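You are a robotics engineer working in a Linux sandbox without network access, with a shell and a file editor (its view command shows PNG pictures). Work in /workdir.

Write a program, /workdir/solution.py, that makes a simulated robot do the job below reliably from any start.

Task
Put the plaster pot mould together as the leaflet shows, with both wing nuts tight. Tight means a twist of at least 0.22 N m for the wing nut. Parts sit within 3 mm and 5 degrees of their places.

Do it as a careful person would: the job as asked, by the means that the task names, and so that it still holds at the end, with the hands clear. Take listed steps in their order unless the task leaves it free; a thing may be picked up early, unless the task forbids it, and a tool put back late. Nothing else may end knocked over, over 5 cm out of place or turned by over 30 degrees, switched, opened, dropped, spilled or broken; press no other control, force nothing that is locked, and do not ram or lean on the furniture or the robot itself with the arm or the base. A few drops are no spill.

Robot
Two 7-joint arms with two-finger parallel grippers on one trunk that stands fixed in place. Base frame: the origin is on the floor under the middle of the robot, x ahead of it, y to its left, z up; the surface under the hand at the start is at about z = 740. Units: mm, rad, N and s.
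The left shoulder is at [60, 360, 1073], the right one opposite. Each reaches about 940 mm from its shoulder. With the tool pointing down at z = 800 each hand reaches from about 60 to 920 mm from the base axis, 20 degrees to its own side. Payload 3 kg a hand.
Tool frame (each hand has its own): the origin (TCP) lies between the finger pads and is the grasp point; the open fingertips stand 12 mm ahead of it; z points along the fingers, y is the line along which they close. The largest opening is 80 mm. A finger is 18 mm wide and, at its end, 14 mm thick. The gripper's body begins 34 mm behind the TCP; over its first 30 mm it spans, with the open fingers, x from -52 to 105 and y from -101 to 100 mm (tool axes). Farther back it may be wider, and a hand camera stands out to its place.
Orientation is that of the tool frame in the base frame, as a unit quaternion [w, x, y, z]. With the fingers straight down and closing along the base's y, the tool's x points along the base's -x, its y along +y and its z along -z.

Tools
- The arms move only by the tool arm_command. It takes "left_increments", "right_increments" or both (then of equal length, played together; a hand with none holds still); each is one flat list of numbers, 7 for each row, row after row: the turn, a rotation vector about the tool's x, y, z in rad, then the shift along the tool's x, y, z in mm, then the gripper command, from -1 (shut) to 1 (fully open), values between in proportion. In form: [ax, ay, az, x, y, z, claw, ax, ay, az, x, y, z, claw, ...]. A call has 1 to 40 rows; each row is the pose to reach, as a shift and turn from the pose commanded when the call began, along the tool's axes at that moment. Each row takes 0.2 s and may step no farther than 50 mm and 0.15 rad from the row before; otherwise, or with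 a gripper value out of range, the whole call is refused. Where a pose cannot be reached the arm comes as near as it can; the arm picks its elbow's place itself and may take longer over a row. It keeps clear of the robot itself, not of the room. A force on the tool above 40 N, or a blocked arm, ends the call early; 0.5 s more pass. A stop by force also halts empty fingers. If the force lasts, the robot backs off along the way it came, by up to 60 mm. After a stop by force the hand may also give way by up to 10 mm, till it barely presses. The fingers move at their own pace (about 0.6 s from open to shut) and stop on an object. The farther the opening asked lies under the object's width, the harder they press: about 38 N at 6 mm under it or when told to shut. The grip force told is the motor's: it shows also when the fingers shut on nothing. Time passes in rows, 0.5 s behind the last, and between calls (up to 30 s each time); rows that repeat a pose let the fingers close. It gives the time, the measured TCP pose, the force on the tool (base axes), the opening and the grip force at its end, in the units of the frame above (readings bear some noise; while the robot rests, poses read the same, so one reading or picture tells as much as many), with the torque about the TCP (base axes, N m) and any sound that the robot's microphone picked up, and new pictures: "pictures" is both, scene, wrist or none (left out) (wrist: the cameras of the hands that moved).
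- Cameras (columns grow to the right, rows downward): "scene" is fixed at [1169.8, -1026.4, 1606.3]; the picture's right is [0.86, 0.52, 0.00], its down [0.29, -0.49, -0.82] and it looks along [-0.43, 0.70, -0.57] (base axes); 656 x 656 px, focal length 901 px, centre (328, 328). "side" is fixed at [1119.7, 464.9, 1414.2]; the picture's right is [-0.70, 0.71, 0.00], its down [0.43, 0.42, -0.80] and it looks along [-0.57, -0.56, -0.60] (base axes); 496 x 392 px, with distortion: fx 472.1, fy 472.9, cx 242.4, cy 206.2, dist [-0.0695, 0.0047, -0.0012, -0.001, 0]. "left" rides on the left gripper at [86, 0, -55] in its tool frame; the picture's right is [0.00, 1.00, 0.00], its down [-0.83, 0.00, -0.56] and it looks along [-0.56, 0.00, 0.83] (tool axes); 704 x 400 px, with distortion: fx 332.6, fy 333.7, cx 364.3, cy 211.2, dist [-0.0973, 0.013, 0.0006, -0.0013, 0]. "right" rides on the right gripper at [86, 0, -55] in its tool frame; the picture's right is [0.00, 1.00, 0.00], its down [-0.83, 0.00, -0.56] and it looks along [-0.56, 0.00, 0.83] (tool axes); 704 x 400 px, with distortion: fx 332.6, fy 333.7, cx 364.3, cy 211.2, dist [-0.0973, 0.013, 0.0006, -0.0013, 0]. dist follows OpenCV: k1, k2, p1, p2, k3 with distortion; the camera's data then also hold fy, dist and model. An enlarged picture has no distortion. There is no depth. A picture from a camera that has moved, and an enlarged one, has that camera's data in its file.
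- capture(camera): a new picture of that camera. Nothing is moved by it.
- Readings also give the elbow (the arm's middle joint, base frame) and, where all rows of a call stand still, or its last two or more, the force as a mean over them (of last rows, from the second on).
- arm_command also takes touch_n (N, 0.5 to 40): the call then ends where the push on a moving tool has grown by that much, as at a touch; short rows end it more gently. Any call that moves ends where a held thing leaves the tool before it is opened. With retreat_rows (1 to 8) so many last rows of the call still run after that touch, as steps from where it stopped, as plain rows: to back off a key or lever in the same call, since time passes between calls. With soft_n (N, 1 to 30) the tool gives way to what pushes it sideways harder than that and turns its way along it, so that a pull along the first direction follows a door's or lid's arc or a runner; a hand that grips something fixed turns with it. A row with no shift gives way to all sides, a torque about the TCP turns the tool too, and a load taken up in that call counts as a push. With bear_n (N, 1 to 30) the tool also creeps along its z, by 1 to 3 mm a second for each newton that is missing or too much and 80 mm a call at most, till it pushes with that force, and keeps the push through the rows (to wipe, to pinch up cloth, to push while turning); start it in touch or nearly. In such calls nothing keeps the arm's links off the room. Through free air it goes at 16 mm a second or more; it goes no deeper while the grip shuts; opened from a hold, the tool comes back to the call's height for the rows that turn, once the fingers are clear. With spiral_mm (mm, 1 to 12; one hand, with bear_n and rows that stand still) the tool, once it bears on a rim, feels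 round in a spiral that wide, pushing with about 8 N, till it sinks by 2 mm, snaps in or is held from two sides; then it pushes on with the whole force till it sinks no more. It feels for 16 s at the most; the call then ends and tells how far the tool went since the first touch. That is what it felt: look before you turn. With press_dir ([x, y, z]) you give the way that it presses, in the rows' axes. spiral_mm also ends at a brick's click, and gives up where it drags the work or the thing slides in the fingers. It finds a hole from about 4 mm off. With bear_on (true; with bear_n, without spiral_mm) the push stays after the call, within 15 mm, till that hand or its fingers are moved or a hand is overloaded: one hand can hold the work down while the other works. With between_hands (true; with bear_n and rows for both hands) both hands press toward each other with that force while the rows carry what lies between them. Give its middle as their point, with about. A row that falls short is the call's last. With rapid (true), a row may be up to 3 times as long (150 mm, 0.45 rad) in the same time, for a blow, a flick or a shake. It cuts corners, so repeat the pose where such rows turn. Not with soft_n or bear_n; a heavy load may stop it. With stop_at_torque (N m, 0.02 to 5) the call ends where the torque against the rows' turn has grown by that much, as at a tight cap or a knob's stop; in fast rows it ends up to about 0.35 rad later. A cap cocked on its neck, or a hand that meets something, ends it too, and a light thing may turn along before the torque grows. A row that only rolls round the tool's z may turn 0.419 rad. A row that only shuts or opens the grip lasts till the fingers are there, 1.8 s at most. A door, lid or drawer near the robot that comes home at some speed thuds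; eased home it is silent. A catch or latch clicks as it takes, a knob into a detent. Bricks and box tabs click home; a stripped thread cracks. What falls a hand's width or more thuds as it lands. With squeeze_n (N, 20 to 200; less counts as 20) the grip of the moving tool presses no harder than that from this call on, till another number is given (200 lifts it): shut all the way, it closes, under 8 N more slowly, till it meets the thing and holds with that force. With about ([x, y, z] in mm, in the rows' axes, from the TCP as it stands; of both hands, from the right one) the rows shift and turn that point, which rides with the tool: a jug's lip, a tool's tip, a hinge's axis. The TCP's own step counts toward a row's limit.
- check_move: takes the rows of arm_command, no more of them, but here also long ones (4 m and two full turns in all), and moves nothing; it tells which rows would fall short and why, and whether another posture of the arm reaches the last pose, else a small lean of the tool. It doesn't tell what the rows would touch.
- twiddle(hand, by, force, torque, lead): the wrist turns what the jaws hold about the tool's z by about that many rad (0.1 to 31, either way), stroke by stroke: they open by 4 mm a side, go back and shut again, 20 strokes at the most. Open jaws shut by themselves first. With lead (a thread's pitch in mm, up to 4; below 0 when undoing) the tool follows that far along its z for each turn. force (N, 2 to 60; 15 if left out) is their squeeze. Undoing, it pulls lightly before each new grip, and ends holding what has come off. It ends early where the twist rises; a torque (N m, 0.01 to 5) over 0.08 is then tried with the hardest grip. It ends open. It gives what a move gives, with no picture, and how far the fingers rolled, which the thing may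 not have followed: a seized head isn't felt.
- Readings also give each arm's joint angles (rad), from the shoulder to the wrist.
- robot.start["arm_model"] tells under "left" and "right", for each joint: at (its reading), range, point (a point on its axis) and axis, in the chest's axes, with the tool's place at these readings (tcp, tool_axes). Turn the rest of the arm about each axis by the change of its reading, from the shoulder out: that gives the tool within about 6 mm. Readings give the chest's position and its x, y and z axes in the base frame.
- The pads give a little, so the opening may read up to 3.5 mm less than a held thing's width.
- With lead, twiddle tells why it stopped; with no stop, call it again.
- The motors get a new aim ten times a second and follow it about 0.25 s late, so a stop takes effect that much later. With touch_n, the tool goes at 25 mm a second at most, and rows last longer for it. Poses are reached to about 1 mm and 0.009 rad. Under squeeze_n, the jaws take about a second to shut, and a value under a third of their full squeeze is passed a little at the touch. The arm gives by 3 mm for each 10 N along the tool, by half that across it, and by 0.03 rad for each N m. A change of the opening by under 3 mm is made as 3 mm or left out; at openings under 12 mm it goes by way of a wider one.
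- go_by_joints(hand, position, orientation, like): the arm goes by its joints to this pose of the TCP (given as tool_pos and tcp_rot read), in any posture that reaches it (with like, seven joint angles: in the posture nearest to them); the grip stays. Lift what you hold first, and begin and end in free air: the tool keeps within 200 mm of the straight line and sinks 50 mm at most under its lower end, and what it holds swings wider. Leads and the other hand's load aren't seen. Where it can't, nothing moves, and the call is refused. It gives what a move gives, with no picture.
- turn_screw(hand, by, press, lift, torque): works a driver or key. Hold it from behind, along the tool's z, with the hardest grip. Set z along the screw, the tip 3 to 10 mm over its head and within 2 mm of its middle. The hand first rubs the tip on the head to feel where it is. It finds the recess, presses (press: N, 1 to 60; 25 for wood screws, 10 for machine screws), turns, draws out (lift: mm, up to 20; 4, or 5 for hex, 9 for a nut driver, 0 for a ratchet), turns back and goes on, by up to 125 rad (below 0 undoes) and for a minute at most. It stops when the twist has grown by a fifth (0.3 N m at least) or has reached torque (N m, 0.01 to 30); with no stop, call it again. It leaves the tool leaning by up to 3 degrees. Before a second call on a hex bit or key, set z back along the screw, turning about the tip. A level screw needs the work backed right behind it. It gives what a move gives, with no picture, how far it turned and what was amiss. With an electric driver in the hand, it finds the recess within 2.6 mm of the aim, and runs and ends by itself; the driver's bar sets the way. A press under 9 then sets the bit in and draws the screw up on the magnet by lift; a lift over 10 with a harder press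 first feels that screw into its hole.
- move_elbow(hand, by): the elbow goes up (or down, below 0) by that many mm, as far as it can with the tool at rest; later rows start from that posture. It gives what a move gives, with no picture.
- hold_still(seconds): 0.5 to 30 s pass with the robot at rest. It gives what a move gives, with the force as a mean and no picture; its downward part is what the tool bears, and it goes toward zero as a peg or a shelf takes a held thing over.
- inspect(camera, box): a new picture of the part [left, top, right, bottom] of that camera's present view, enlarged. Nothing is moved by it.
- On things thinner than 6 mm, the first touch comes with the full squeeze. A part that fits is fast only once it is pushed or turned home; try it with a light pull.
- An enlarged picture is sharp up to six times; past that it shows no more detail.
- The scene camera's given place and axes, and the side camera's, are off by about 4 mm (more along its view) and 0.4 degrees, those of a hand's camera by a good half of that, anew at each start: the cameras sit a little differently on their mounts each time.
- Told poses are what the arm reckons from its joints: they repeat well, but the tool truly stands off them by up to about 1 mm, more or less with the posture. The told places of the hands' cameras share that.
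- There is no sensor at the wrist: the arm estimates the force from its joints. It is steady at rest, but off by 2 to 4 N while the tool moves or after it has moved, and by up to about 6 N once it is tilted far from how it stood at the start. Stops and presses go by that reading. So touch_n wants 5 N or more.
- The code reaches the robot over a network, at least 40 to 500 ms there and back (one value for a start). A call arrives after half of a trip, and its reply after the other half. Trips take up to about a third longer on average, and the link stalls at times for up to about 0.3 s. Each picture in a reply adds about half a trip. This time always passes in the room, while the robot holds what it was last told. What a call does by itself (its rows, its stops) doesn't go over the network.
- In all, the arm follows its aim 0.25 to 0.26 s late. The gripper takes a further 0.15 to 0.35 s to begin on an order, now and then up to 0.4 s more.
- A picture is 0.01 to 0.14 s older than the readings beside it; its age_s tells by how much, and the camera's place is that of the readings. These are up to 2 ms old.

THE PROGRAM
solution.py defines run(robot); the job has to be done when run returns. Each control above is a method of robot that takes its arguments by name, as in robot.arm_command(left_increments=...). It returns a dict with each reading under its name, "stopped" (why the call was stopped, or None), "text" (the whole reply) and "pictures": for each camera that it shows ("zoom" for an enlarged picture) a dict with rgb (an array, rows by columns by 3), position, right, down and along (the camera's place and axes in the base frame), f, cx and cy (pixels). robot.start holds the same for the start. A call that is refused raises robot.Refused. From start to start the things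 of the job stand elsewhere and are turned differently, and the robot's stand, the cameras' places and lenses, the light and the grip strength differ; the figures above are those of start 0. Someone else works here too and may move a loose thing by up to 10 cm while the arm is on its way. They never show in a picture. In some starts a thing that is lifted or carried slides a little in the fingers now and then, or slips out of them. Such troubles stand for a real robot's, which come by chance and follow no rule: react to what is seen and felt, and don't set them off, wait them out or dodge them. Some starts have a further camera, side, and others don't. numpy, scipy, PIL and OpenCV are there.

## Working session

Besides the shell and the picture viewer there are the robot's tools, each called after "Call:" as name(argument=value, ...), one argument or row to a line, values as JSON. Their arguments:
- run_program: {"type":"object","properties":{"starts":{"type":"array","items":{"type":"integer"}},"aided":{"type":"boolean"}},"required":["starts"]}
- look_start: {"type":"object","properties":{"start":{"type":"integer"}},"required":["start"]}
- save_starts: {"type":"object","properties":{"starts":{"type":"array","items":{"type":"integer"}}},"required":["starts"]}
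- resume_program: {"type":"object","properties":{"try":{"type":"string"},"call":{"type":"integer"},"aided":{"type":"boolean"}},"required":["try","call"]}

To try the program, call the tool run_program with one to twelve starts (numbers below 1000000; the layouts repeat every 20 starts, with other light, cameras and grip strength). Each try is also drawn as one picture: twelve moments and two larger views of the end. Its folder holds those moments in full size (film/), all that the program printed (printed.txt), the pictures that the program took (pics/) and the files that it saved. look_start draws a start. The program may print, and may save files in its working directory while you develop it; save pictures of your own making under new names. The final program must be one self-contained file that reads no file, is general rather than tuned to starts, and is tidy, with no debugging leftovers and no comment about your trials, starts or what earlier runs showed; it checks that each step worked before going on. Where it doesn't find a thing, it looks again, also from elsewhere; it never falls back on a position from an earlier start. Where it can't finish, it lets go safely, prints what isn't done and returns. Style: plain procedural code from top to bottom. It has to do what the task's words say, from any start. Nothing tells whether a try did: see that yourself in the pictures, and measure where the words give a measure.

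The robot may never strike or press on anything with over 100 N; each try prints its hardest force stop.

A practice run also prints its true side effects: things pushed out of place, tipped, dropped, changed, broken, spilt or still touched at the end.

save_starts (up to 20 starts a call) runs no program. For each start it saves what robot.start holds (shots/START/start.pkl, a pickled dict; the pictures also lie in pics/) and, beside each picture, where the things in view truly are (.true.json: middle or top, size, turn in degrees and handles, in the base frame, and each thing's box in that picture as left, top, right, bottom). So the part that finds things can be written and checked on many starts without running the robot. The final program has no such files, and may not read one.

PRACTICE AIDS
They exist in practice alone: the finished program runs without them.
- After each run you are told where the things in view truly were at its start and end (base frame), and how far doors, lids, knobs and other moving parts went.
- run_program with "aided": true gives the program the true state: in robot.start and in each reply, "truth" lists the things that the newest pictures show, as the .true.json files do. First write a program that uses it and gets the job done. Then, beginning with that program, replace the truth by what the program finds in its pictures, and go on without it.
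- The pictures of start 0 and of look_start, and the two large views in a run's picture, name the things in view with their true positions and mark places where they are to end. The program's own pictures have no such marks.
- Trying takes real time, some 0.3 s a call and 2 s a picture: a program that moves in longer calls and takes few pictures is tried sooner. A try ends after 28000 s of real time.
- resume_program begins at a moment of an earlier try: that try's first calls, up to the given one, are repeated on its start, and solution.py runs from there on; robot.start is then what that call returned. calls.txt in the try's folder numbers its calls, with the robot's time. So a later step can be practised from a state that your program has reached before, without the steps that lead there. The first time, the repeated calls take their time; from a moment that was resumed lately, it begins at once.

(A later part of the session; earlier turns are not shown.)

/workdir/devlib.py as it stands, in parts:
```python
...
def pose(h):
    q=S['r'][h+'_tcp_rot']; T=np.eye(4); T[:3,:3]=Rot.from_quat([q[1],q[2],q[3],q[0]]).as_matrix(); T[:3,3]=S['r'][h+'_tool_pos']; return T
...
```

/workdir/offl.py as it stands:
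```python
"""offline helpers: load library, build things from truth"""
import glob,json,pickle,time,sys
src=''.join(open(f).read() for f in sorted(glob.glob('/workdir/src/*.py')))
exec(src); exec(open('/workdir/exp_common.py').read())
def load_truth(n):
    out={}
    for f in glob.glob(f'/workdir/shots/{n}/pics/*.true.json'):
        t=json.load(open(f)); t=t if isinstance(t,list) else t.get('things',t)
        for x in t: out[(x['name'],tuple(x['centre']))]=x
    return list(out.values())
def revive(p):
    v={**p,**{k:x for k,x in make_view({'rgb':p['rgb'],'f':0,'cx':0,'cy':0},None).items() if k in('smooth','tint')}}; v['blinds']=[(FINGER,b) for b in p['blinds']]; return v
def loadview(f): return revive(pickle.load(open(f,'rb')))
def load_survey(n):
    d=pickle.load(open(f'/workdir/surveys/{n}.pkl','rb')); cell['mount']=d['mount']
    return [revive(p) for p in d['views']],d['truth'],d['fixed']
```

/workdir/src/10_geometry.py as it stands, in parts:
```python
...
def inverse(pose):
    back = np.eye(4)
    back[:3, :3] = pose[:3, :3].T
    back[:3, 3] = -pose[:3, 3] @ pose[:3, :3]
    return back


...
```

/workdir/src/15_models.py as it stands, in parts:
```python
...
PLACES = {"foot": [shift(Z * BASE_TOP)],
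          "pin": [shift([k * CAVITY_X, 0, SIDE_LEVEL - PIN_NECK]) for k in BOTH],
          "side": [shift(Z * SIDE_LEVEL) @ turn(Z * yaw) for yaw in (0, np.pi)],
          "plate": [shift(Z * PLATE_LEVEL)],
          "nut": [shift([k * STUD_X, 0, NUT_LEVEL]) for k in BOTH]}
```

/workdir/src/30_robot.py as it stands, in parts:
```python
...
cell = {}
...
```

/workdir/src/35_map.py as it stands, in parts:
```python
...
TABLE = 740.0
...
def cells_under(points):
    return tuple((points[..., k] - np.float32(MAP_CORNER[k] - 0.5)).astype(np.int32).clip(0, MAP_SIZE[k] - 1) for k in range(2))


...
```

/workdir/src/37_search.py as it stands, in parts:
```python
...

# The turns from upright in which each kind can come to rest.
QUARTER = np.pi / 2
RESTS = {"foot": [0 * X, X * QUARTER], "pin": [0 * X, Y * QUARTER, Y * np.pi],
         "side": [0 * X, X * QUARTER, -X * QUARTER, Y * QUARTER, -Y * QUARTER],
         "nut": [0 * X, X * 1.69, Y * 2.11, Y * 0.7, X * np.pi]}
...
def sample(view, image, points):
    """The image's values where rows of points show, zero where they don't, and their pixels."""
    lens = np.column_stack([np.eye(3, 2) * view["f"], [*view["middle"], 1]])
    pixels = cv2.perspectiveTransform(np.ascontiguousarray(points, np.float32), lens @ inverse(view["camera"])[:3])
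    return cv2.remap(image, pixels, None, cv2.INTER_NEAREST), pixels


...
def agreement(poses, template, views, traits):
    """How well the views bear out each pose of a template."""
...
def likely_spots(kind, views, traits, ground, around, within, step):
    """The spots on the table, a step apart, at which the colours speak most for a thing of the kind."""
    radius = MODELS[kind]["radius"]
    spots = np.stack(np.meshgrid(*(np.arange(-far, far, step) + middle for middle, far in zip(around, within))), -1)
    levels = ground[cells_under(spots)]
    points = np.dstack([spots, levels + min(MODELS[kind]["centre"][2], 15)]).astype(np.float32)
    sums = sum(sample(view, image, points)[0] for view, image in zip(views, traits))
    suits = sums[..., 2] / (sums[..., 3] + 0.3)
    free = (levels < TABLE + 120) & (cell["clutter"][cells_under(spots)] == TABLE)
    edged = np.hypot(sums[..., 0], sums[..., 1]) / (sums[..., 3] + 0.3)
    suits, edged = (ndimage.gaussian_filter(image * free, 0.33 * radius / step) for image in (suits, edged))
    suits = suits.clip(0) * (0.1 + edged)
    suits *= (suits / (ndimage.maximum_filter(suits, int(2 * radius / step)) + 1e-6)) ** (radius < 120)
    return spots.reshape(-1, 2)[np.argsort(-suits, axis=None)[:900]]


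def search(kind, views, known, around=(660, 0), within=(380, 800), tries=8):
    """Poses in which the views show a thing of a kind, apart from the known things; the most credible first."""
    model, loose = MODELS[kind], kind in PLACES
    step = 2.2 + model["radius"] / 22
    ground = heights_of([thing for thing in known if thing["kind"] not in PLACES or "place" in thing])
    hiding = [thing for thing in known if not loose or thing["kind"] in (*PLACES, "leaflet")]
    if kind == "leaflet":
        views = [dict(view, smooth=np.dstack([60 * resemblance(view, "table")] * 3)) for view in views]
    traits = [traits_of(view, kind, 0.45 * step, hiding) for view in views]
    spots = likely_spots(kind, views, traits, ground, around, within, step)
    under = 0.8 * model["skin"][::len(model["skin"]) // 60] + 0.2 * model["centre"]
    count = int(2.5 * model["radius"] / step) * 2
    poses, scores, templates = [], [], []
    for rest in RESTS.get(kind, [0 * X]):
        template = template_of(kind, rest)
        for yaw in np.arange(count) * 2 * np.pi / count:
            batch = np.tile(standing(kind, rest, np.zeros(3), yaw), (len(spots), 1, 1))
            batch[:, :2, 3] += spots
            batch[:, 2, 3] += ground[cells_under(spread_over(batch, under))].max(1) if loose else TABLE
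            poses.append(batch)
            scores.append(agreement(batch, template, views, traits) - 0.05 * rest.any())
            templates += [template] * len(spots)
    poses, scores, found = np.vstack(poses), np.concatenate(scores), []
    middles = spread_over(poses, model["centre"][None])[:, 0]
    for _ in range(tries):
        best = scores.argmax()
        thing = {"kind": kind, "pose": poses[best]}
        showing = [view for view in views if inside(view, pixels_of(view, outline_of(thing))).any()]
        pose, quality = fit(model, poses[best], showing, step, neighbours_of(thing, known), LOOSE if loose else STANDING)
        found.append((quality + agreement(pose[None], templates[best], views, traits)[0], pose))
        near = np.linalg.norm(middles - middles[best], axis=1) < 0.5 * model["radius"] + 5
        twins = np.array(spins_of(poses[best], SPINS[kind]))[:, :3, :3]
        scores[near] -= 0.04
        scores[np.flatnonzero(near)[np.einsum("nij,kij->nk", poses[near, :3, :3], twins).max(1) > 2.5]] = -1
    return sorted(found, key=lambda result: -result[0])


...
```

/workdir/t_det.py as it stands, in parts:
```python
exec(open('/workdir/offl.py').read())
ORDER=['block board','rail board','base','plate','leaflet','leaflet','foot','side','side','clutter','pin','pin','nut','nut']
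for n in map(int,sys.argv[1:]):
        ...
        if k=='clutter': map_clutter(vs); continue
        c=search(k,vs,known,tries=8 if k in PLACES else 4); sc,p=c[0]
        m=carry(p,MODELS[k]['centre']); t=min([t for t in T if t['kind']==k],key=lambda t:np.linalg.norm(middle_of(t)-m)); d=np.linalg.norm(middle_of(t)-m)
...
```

```bash
cd /workdir && python3 - <<'E'
s=open('src/37_search.py').read()
a=s.index('    sums = sum(sample(view, image, points)[0]'); b=s.index('def search')
s=s[:a]+'''    sums = sum(sample(view, image, points)[0] for view, image in zip(views, traits))
    free = (levels < TABLE + 120) & (cell["clutter"][cells_under(spots)] == TABLE)
    suits, edged = (ndimage.gaussian_filter(free * image / (sums[..., 3] + 0.3), 0.33 * radius / step)
                    for image in (sums[..., 2].clip(0), np.hypot(sums[..., 0], sums[..., 1])))
    if kind in PLACES:
        suits *= (0.1 + edged) * suits / (ndimage.maximum_filter(suits, int(2 * radius / step)) + 1e-6)
    return spots.reshape(-1, 2)[np.argsort(-suits, axis=None)[:900]]


'''+s[b:]
s=s.replace("within=(380, 800)","within=(380, 620)")
s=s.replace('''    for rest in RESTS.get(kind, [0 * X]):
''','''    for rarity, rest in enumerate(RESTS.get(kind, [0 * X])):
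''').replace("- 0.05 * rest.any())","- 0.04 * rarity)").replace("templates += [template] * len(spots)","templates += [(template, 0.04 * rarity)] * len(spots)")
s=s.replace('''        found.append((quality + agreement(pose[None], templates[best], views, traits)[0], pose))''','''        template, doubt = templates[best]
        found.append((quality + agreement(pose[None], template, views, traits)[0] - doubt, pose))''')
s=s.replace("# The turns from upright in which each kind can come to rest.","# The turns from upright in which each kind can come to rest, the likeliest first.")
open('src/37_search.py','w').write(s)
s=open('t_det.py').read()
s=s.replace("'leaflet','leaflet',","'leaflet',").replace("sc>1.05","sc>0")
s=s.replace("sc,p=c[0]","sc,p=c[0] if k!='leaflet' else max(c,key=lambda r:r[0]+.25*((inverse(r[1])@known[2]['pose'])[1,3]<0))")
open('t_det.py','w').write(s)
E
export OMP_NUM_THREADS=1 OPENBLAS_NUM_THREADS=1; python3 t_det.py $(seq 0 9) > tmp/a.txt 2>&1 & python3 t_det.py $(seq 10 19) >tmp/b.txt 2>&1; wait; cat tmp/a.txt tmp/b.txt
```

```text
0 49s  bl 1.86(1.32) ra 1.55(1.05) ba 1.58(0.82) pl 1.72(0.57) le 1.07(0.66) fo 1.89(1.04) si 1.78(1.74) si 1.74(1.03)[4/5 L5] pi 1.19(1.11) pi 1.11(0.95)[2/176 L91] nu 1.44(1.12) nu 1.06(0.96)
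1 47s  bl 1.84(1.49) ra 1.65(1.04) ba 1.89(0.96) pl 1.96(0.73) le 1.37(0.71) fo 1.84(1.12) si 1.86(1.84) si 1.84(1.10) pi 1.40(1.37) pi 1.37(0.88) nu 1.43(1.43) nu 1.43(1.13)
2 47s  bl 1.92(1.38) ra 1.56(0.94) ba 1.83(0.93) pl 1.79(0.60) le 1.12(0.93) fo 1.87(1.14) si 1.78(1.74) si 1.74(1.14) pi 1.10(1.01) pi 1.00(0.89) nu 1.34(1.31)[1/166 L97] nu 1.31(0.88)
3 49s  bl 1.79(1.37) ra 1.64(1.03) ba 1.87(0.91) pl 1.98(0.76) le 1.29(1.21) fo 1.92(1.03) si 1.91(1.83) si 1.83(1.08) pi 1.37(1.04) pi 1.04(0.91) nu 1.44(1.29) nu 1.29(0.82)[0/167 L96]
4 52s  bl 1.71(1.40) ra 1.56(1.01) ba 1.82(0.91) pl 1.95(0.85) le 1.31(1.19) fo 1.99(1.19) si 1.98(1.88) si 1.88(1.15) pi 1.41(1.30) pi 1.30(0.85) nu 1.48(1.46) nu 1.46(1.09)
5 44s  bl 1.63(1.46) ra 1.63(0.98) ba 1.81(0.84) pl 1.94(0.71) le 1.25(1.23) fo 1.91(1.10) si 2.01(1.84) si 1.84(1.07) pi 1.35(1.26) pi 1.26(0.78) nu 1.46(1.38) nu 1.38(0.98)
6 45s  bl 1.68(1.28) ra 1.54(1.07) ba 1.86(1.01) pl 1.84(0.63) le 1.15(0.49)[61/180 L0] fo 1.87(1.09) si 1.85(1.78) si 1.78(1.12) pi 1.32(1.29) pi 1.29(0.98) nu 1.33(1.31) nu 1.31(0.85)
7 50s  bl 1.78(1.65) ra 1.60(1.29) ba 1.69(0.91) pl 1.83(0.56) le 1.28(1.32) fo 1.82(1.48) si 1.90(1.80) si 1.80(0.98) pi 1.11(0.97) pi 0.97(0.90) nu 1.29(1.09) nu 1.09(0.83)[2/140 L99]
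8 45s  bl 1.73(1.63) ra 1.63(1.19) ba 1.73(0.86) pl 1.85(0.79) le 1.46(1.11) fo 1.74(1.25) si 1.88(1.73) si 1.73(1.24) pi 1.30(1.20) pi 1.20(0.87) nu 1.41(1.37) nu 1.37(1.11)
9 50s  bl 1.73(1.55) ra 1.60(0.98) ba 1.70(0.87) pl 1.81(0.71) le 1.31(1.03) fo 1.93(1.21) si 1.93(1.85) si 1.85(1.05) pi 1.42(1.25) pi 1.25(0.91) nu 1.47(1.34) nu 1.34(1.03)
10 48s  bl 1.80(1.34) ra 1.61(1.24) ba 1.74(0.89) pl 1.84(0.65) le 1.28(0.98) fo 1.88(1.09) si 1.86(1.75) si 1.75(0.94) pi 1.25(1.22) pi 1.22(0.74) nu 1.44(1.40) nu 1.40(1.06)
11 47s  bl 1.82(1.60) ra 1.67(0.93) ba 1.84(0.84) pl 1.91(0.73) le 1.24(1.20) fo 1.95(1.16) si 1.96(1.78) si 1.78(0.94) pi 1.41(1.30) pi 1.30(0.80) nu 1.49(1.32) nu 1.32(1.06)
12 47s  bl 1.77(1.40) ra 1.53(1.04) ba 1.84(0.92) pl 1.99(0.79) le 1.20(0.97) fo 1.94(1.14) si 1.95(1.92) si 1.92(1.08) pi 1.25(1.22) pi 1.22(0.73) nu 1.42(1.24) nu 1.24(0.76)
13 48s  bl 1.62(1.42) ra 1.61(1.11) ba 1.74(1.01) pl 1.95(0.65) le 0.90(0.67)[40/0 L0] fo 1.93(1.27) si 1.90(1.89) si 1.89(0.96) pi 1.33(1.17) pi 1.17(0.87) nu 1.43(1.09) nu 0.88(0.75)[1/54 L41]
14 48s  bl 1.46(1.08)[524/175 L0] ra 1.05(1.05)[545/175 L0] ba 1.78(0.93) pl 1.94(0.73) le 1.30(0.99) fo 1.98(1.27) si 1.91(1.79) si 1.79(0.99) pi 1.34(1.32) pi 1.32(0.89) nu 1.43(1.42)[2/164 L99] nu 1.42(1.13)
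15 46s  bl 1.39(1.00)[513/175 L0] ra 1.03(0.91)[492/4 L0] ba 1.73(0.98) pl 1.90(0.79) le 1.44(1.24) fo 1.88(1.13) si 1.72(1.38) si 1.38(1.26)[10/100 L100] pi 1.33(1.27) pi 1.27(0.90) nu 1.34(1.32) nu 1.32(1.04)
16 49s  bl 1.78(1.68) ra 1.61(1.46) ba 1.88(0.99) pl 1.91(0.70) le 1.24(1.28) fo 1.79(1.42) si 2.00(1.91) si 1.91(1.30) pi 1.32(1.15) pi 1.15(0.84) nu 1.44(1.41) nu 1.41(1.14)
17 46s  bl 1.72(1.31) ra 1.61(0.84) ba 1.77(0.93) pl 1.81(0.61) le 1.31(1.23) fo 1.99(1.18) si 1.96(1.55) si 1.55(1.12) pi 1.24(1.22) pi 1.22(1.10) nu 1.38(1.23) nu 1.23(0.90)
18 48s  bl 1.82(1.66) ra 1.75(1.06) ba 1.81(0.87) pl 1.94(0.78) le 1.27(0.94) fo 1.73(1.32) si 1.92(1.84) si 1.84(1.18) pi 1.22(1.16) pi 1.16(0.78) nu 1.52(1.36) nu 1.36(1.05)
19 48s  bl 1.72(1.43)[4/0 L0] ra 1.58(0.97) ba 1.88(0.94) pl 1.83(0.61) le 1.25(1.04) fo 1.91(1.12) si 1.89(1.75) si 1.75(1.14) pi 1.32(1.30) pi 1.30(0.81) nu 1.38(1.32) nu 1.32(1.04)
```

```bash
cd /workdir; ls; ls src; wc -l src/*.py; cat build.sh
```

```text
__pycache__
build.sh
devlib.py
dimfit.py
exp1.py
exp2.py
exp3.py
exp4.py
exp5.py
exp_common.py
gridview.py
montage.py
offl.py
padfit.py
pics
runs
shots
solution.py
src
start0
surveys
t_b2.py
t_base.py
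t_c.py
t_col.py
t_d2.py
t_det.py
t_plan.py
tmp
10_geometry.py
15_models.py
20_vision.py
30_robot.py
35_map.py
37_search.py
40_plan.py
50_moves.py
55_survey.py
60_nuts.py
  201 src/10_geometry.py
   81 src/15_models.py
  128 src/20_vision.py
  131 src/30_robot.py
  162 src/35_map.py
  168 src/37_search.py
  151 src/40_plan.py
  167 src/50_moves.py
   19 src/55_survey.py
  124 src/60_nuts.py
 1332 total
#!/bin/bash
# build.sh            -> full program;  build.sh exp.py -> library + experiment (later defs override)
cd /workdir; cat src/*.py "$@" > solution.py; python3 -c "import ast;ast.parse(open('solution.py').read())"
```

```bash
cd /workdir; cat src/00*.py src/10_geometry.py src/15_models.py 2>/dev/null
```

```text
"""Puts the plaster pot mould together: foot piece, drain pins, side pieces, pouring plate, wing nuts.

Every thing is a model made of convex solids. The hand cameras find its pose by fitting the
model's edges to the pictures; the same models serve to plan grips and paths that touch nothing.
Lengths are in mm, angles in rad, and a pose is a 4 x 4 matrix.
"""
import cv2
import numpy as np
from scipy import ndimage
from scipy.spatial import ConvexHull
from scipy.spatial.transform import Rotation

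# ---------------------------------------------------------------- poses

X, Y, Z = np.eye(3)


def turn(vector):
    """The pose that turns about a rotation vector."""
    pose = np.eye(4)
    pose[:3, :3] = cv2.Rodrigues(np.asarray(vector, float))[0]
    return pose


def shift(vector):
    """The pose that shifts by a vector."""
    pose = np.eye(4)
    pose[:3, 3] = vector
    return pose


def inverse(pose):
    back = np.eye(4)
    back[:3, :3] = pose[:3, :3].T
    back[:3, 3] = -pose[:3, 3] @ pose[:3, :3]
    return back


def carry(pose, points):
    return np.asarray(points, float) @ pose[:3, :3].T + pose[:3, 3]


def rotation_of(pose):
    return Rotation.from_matrix(pose[:3, :3]).as_rotvec()


def turn_about(point, vector):
    return shift(point) @ turn(vector) @ shift(-np.asarray(point, float))


def unit(vectors):
    vectors = np.asarray(vectors, float)
    return vectors / (np.linalg.norm(vectors, axis=-1, keepdims=True) + 1e-12)


def turn_onto(start, goal):
    """The rotation vector of the least turn that takes one direction onto another."""
    axis = np.cross(unit(start), unit(goal))
    angle = np.arctan2(np.linalg.norm(axis), unit(start) @ unit(goal))
    if np.linalg.norm(axis) < 1e-9:
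        axis = np.cross(start, X if abs(unit(start)[0]) < 0.9 else Y)
    return unit(axis) * angle


def lean_of(pose):
    """The angle between a pose's z axis and the vertical."""
    return float(np.arccos(np.clip(pose[2, 2], -1, 1)))


def yaw_of(poses):
    """How far poses are turned about the vertical, apart from their lean."""
    return np.arctan2(poses[..., 1, 0] - poses[..., 0, 1], poses[..., 0, 0] + poses[..., 1, 1])


def wrapped(angle, period=2 * np.pi):
    return (angle + period / 2) % period - period / 2


def between(start, goal, share):
    step = inverse(start) @ goal
    return start @ shift(step[:3, 3] * share) @ turn(rotation_of(step) * share)


# ---------------------------------------------------------------- models


def box(xs, ys, zs):
    return np.array([(x, y, z) for x in xs for y in ys for z in zs], float)


def lathe(profile, x=0.0, y=0.0, sides=24):
    """The corners of a round solid about a vertical axis, from (radius, height) pairs."""
    angles = np.arange(sides) * 2 * np.pi / sides
    return np.array([(x + r * np.cos(a), y + r * np.sin(a), z) for r, z in profile for a in angles])


def slab(outline, half_thickness):
    """The corners of an (x, z) outline that is thickened along y."""
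    return np.array([(x, y, z) for x, z in outline for y in (-half_thickness, half_thickness)], float)


def hull_edges(corners, spacing):
    """A convex solid's planes, and points on its edges with direction, length and both face normals."""
    hull = ConvexHull(corners)
    planes = np.unique(hull.equations.round(5) + 0.0, axis=0)
    rows = []
    for face, others in enumerate(hull.neighbors):
        for other in others[others > face]:
            normals = hull.equations[[face, other], :3]
            if normals[0] @ normals[1] < 0.9999:
                a, b = corners[np.intersect1d(hull.simplices[face], hull.simplices[other])]
                length = np.linalg.norm(b - a)
                count = int(np.ceil(length / spacing))
                rows += [[*(a + (b - a) * (i + 0.5) / count), *unit(b - a), length / count, *normals.ravel()]
                         for i in range(count)]
    return planes, np.array(rows)


def face_points(corners, spacing):
    """Points all over the faces of a convex solid."""
    points = []
    for triangle in corners[ConvexHull(corners).simplices]:
        count = int(np.ptp(triangle, axis=0).max() / spacing) + 2
        u, v = np.triu_indices(count + 1)
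        points.append(np.column_stack([u, v - u, count - v]) @ triangle / count)
    return np.vstack(points)


def make_model(solids, cuts=(), spacing=3.0):
    """The union of convex solids, less convex cuts, with sample points on its edges and its faces."""
    pieces = [hull_edges(corners, spacing) for corners in [*solids, *cuts]]
    model = {"planes": np.vstack([planes for planes, _ in pieces]), "solids": len(solids),
             "first": np.cumsum([0] + [len(planes) for planes, _ in pieces[:-1]])}
    kept = []
    for index, (_, rows) in enumerate(pieces):
        crease = (rows[:, 7:10] * rows[:, 10:13]).sum(1) < 0.9
        sideways = np.cross(rows[:, 3:6], rows[:, 7:10])
        around = [distance_to(model, rows[:, :3] + 0.1 * (np.cos(a) * rows[:, 7:10] + np.sin(a) * sideways)) < 0
                  for a in np.arange(0.2, 6.3, np.pi / 4)]
        keep = np.any(around, 0) & ~np.all(around, 0) & (crease | (index < len(solids)))
        kept.append(np.column_stack([rows, crease, np.full(len(rows), index >= len(solids))])[keep])
    rows = np.vstack(kept)
    corners = np.vstack(solids)
    centre = (corners.min(0) + corners.max(0)) / 2
    skin = np.vstack([face_points(solid, spacing) for solid in solids])
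    skin = skin[np.unique(np.floor(skin / max(spacing, 2.5)), axis=0, return_index=True)[1]]
    skin = np.vstack([corners, skin[distance_to(model, skin) > -0.5]]).astype(np.float32)
    model.update(points=rows[:, :3], tangents=rows[:, 3:6], lengths=rows[:, 6],
                 normals=rows[:, 7:13].reshape(-1, 2, 3), crease=rows[:, 13] > 0, cut=rows[:, 14] > 0,
                 corners=corners[ConvexHull(corners).vertices], centre=centre, skin=skin,
                 low=corners.min(0), high=corners.max(0), pieces=solids,
                 radius=np.linalg.norm(corners - centre, axis=1).max())
    return model


def piece_distances(model, points):
    heights = points @ model["planes"][:, :3].T + model["planes"][:, 3]
    return np.maximum.reduceat(heights, model["first"], axis=1)


def distance_to(model, points):
    """How far at least each point lies outside the model; negative inside."""
    distance = piece_distances(model, points)
    outside = distance[:, :model["solids"]].min(1)
    if distance.shape[1] > model["solids"]:
        outside = np.maximum(outside, -distance[:, model["solids"]:].min(1))
    return outside


def spans_of(model, points, rays):
    """How far from their points rays enter and leave each piece of the model; all in the model's frame."""
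    planes = model["planes"].astype(np.float32)
    speed = np.atleast_2d(rays).astype(np.float32) @ planes[:, :3].T
    speed[np.abs(speed) < 1e-6] = 1e-6
    meet = -(points.astype(np.float32) @ planes[:, :3].T + planes[:, 3]) / speed
    return (np.maximum.reduceat(np.where(speed < 0, meet, 0), model["first"], axis=1).clip(0),
            np.minimum.reduceat(np.where(speed > 0, meet, 1e4), model["first"], axis=1))


def hidden_by(model, points, eye):
    """Which points the model hides from the eye; all in the model's frame."""
    enter, leave = spans_of(model, points, unit(eye - points))
    leave = np.minimum(leave, np.linalg.norm(eye - points, axis=1)[:, None])
    count = model["solids"]
    depth = (leave[:, :count] - enter[:, :count]).clip(0)
    hollow = (np.minimum(leave[:, :count, None], leave[:, None, count:])
              - np.maximum(enter[:, :count, None], enter[:, None, count:])).clip(0).sum(2)
    return (depth - hollow).max(1) > 0.3


def make_wire(lines):
    """A model that consists of straight edges alone, all of them taken as visible."""
    model = make_model([box((0, 1), (0, 1), (900, 901))])
    lines = np.array(lines, float)
    spans = np.repeat(lines[:, 1] - lines[:, 0], 12, axis=0)
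    shares = np.tile((np.arange(12) + 0.5) / 12, len(lines))[:, None]
    every = np.ones(len(spans), bool)
    model.update(points=np.repeat(lines[:, 0], 12, axis=0) + spans * shares, tangents=unit(spans),
                 lengths=np.linalg.norm(spans, axis=1) / 12, normals=np.zeros((len(spans), 2, 3)),
                 crease=every, cut=every, centre=np.zeros(3))
    return model


# ---------------------------------------------------------------- the things of the job

BOTH = (-1, 1)
BASE_TOP, FOOT_HEIGHT, SIDE_HEIGHT, PLATE_HEIGHT, BOARD_TOP = 20.0, 22.0, 46.0, 12.0, 9.0
STUD_X, STUD_TOP, CAVITY_X, PIN_NECK = 80.0, 108.0, 24.0, 11.7


def natch(x, y, z):
    return lathe([(5.65, z), (3.8, z + 5.5)], x, y, 16)


def half_cone(x):
    corners = lathe([(13.5, 0), (19, SIDE_HEIGHT)], x)
    return corners[corners[:, 1] > -1e-6]


WING = [(4.3, 1), (13.1, 5.6), (21.3, 14), (21, 19.8), (18.4, 22), (12, 20.8), (7.5, 12)]

# Each model stands upright on its origin, with its length along x. A side piece has its cavities toward -y.
MODELS = {
    "base": make_model(
        [box((-109.5, 109.5), (-69.7, 69.7), (2.5, BASE_TOP - 1))]
        + [lathe(profile, k * STUD_X, 0, sides) for k in BOTH for profile, sides in (
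            ([(8, 18), (8, 25)], 6), ([(3.9, 18), (3.9, STUD_TOP - 2.5)], 16), ([(2.9, 100), (2.9, STUD_TOP)], 16))]
        + [lathe([(4.1, 18), (4.1, 26), (3.4, 27)], k * 46, 0, 16) for k in BOTH]),
    "foot": make_model(
        [box((-58, 58), (-29, 29), (0, FOOT_HEIGHT))] + [natch(i * 49, k * 15.5, FOOT_HEIGHT) for i in BOTH for k in BOTH],
        [lathe(profile, k * CAVITY_X) for k in BOTH for profile in ([(4.3, 8), (4.3, 20.7)], [(4.3, 20.7), (5.5, 22)])]),
    "pin": make_model([lathe([(3.2, 0), (4, 1), (4, PIN_NECK)]), lathe([(6, PIN_NECK), (6, 29), (4.8, 30)])], spacing=1.0),
    "side": make_model([box((-58, 58), (0, 29), (0, SIDE_HEIGHT))] + [natch(k * 49, 15.5, SIDE_HEIGHT) for k in BOTH],
                       [half_cone(k * CAVITY_X) for k in BOTH]),
    "plate": make_model(
        [box((-96, 96), (-29, 29), (0, PLATE_HEIGHT))],
        [lathe([(16.5, 0), (16.5, 12)], k * CAVITY_X) for k in BOTH]
        + [lathe([(6, 0), (6, 12)], i * 49, k * 15.5, 16) for i in BOTH for k in BOTH]
        + [lathe(profile, k * STUD_X, 0, 16) for k in BOTH
           for profile in ([(4.75, 0), (4.75, 10.5)], [(4.75, 10.5), (6.25, 12)])]),
    "nut": make_model([lathe([(9.5, 0), (8, 12)])] + [slab([(k * x, z) for x, z in WING], 1.8) for k in BOTH],
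                      [lathe([(4.35, 0), (4.35, 12)])], spacing=1.0),
    "block board": make_model([box((-100, 100), (-120, 120), (0, BOARD_TOP)), box((-47, 47), (-87, -65), (8, 23))],
                              spacing=5.0),
    "rail board": make_model([box((-110, 110), (-120, 120), (0, BOARD_TOP))]
                             + [box((k * 55 - 6, k * 55 + 6), (40, 110), (8, 21)) for k in BOTH], spacing=5.0),
    "leaflet": make_model([np.array([(x, y, z) for x in (-210, 210) for y, z in ((-96.5, 0), (66, 265), (96.5, 0))])],
                          spacing=10.0),
}

# How many times in a full turn about its own z a thing looks the same.
SPINS = {"base": 2, "foot": 2, "pin": 24, "side": 1, "plate": 2, "nut": 2, "block board": 1, "rail board": 1, "leaflet": 1}

# The hand in its tool frame, and the finger on the +y side when the jaws are shut.
HAND = make_model([
    box((-20, 20), (-103, 101), (-112, -34)), box((-52, -30), (-15, 15), (-82, -46)),
    slab([(75, -65), (96, -50), (110, -72), (89, -85)], 15), slab([(28, -90), (31, -100), (84, -79), (78, -69)], 6),
    lathe([(46, -112), (46, -295)], sides=12), box((-30, 30), (-103, 90), (-153, -112))], spacing=7.0)
FINGER = make_model([
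    slab([(k * x, z) for k in BOTH for x, z in ((8.8, -5), (8.8, 10), (6.8, 12.3))], 7.25) + [0, 7.25, 0],
    np.vstack([box((-9, 9), (8, 15), (-5,)), box((-10.5, 10.5), (17, 26), (-23,))]),
    box((-10.5, 10.5), (12, 26), (-34, -23))], spacing=2.5)

# The edges of that finger that show clearly in its own hand's camera.
FINGER_EDGES = [((8, 1.5, 11.15), (8, 9, 11.35)), ((8, 10, 11.3), (8, 13.5, 11.3)), ((-8.7, 1, -4.45), (-8.7, 7, -4.65)),
                ((8.7, 9.45, -4), (8.7, 9.45, 9)), ((8.7, 14.3, -4), (8.7, 14.3, 8)), ((8, 8, -5), (-7, 8, -5)),
                ((8.7, 8.7, -4.75), (8.7, 15, -4.75))]


def fingers_at(tool, opening):
    return [(FINGER, tool @ side @ shift(Y * opening / 2)) for side in (np.eye(4), np.diag([-1.0, -1, 1, 1]))]


# The steps of the leaflet, each with its part's place on the base.
SIDE_LEVEL = BASE_TOP + FOOT_HEIGHT
PLATE_LEVEL = SIDE_LEVEL + SIDE_HEIGHT
NUT_LEVEL = PLATE_LEVEL + PLATE_HEIGHT
PLACES = {"foot": [shift(Z * BASE_TOP)],
          "pin": [shift([k * CAVITY_X, 0, SIDE_LEVEL - PIN_NECK]) for k in BOTH],
          "side": [shift(Z * SIDE_LEVEL) @ turn(Z * yaw) for yaw in (0, np.pi)],
          "plate": [shift(Z * PLATE_LEVEL)],
          "nut": [shift([k * STUD_X, 0, NUT_LEVEL]) for k in BOTH]}
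```

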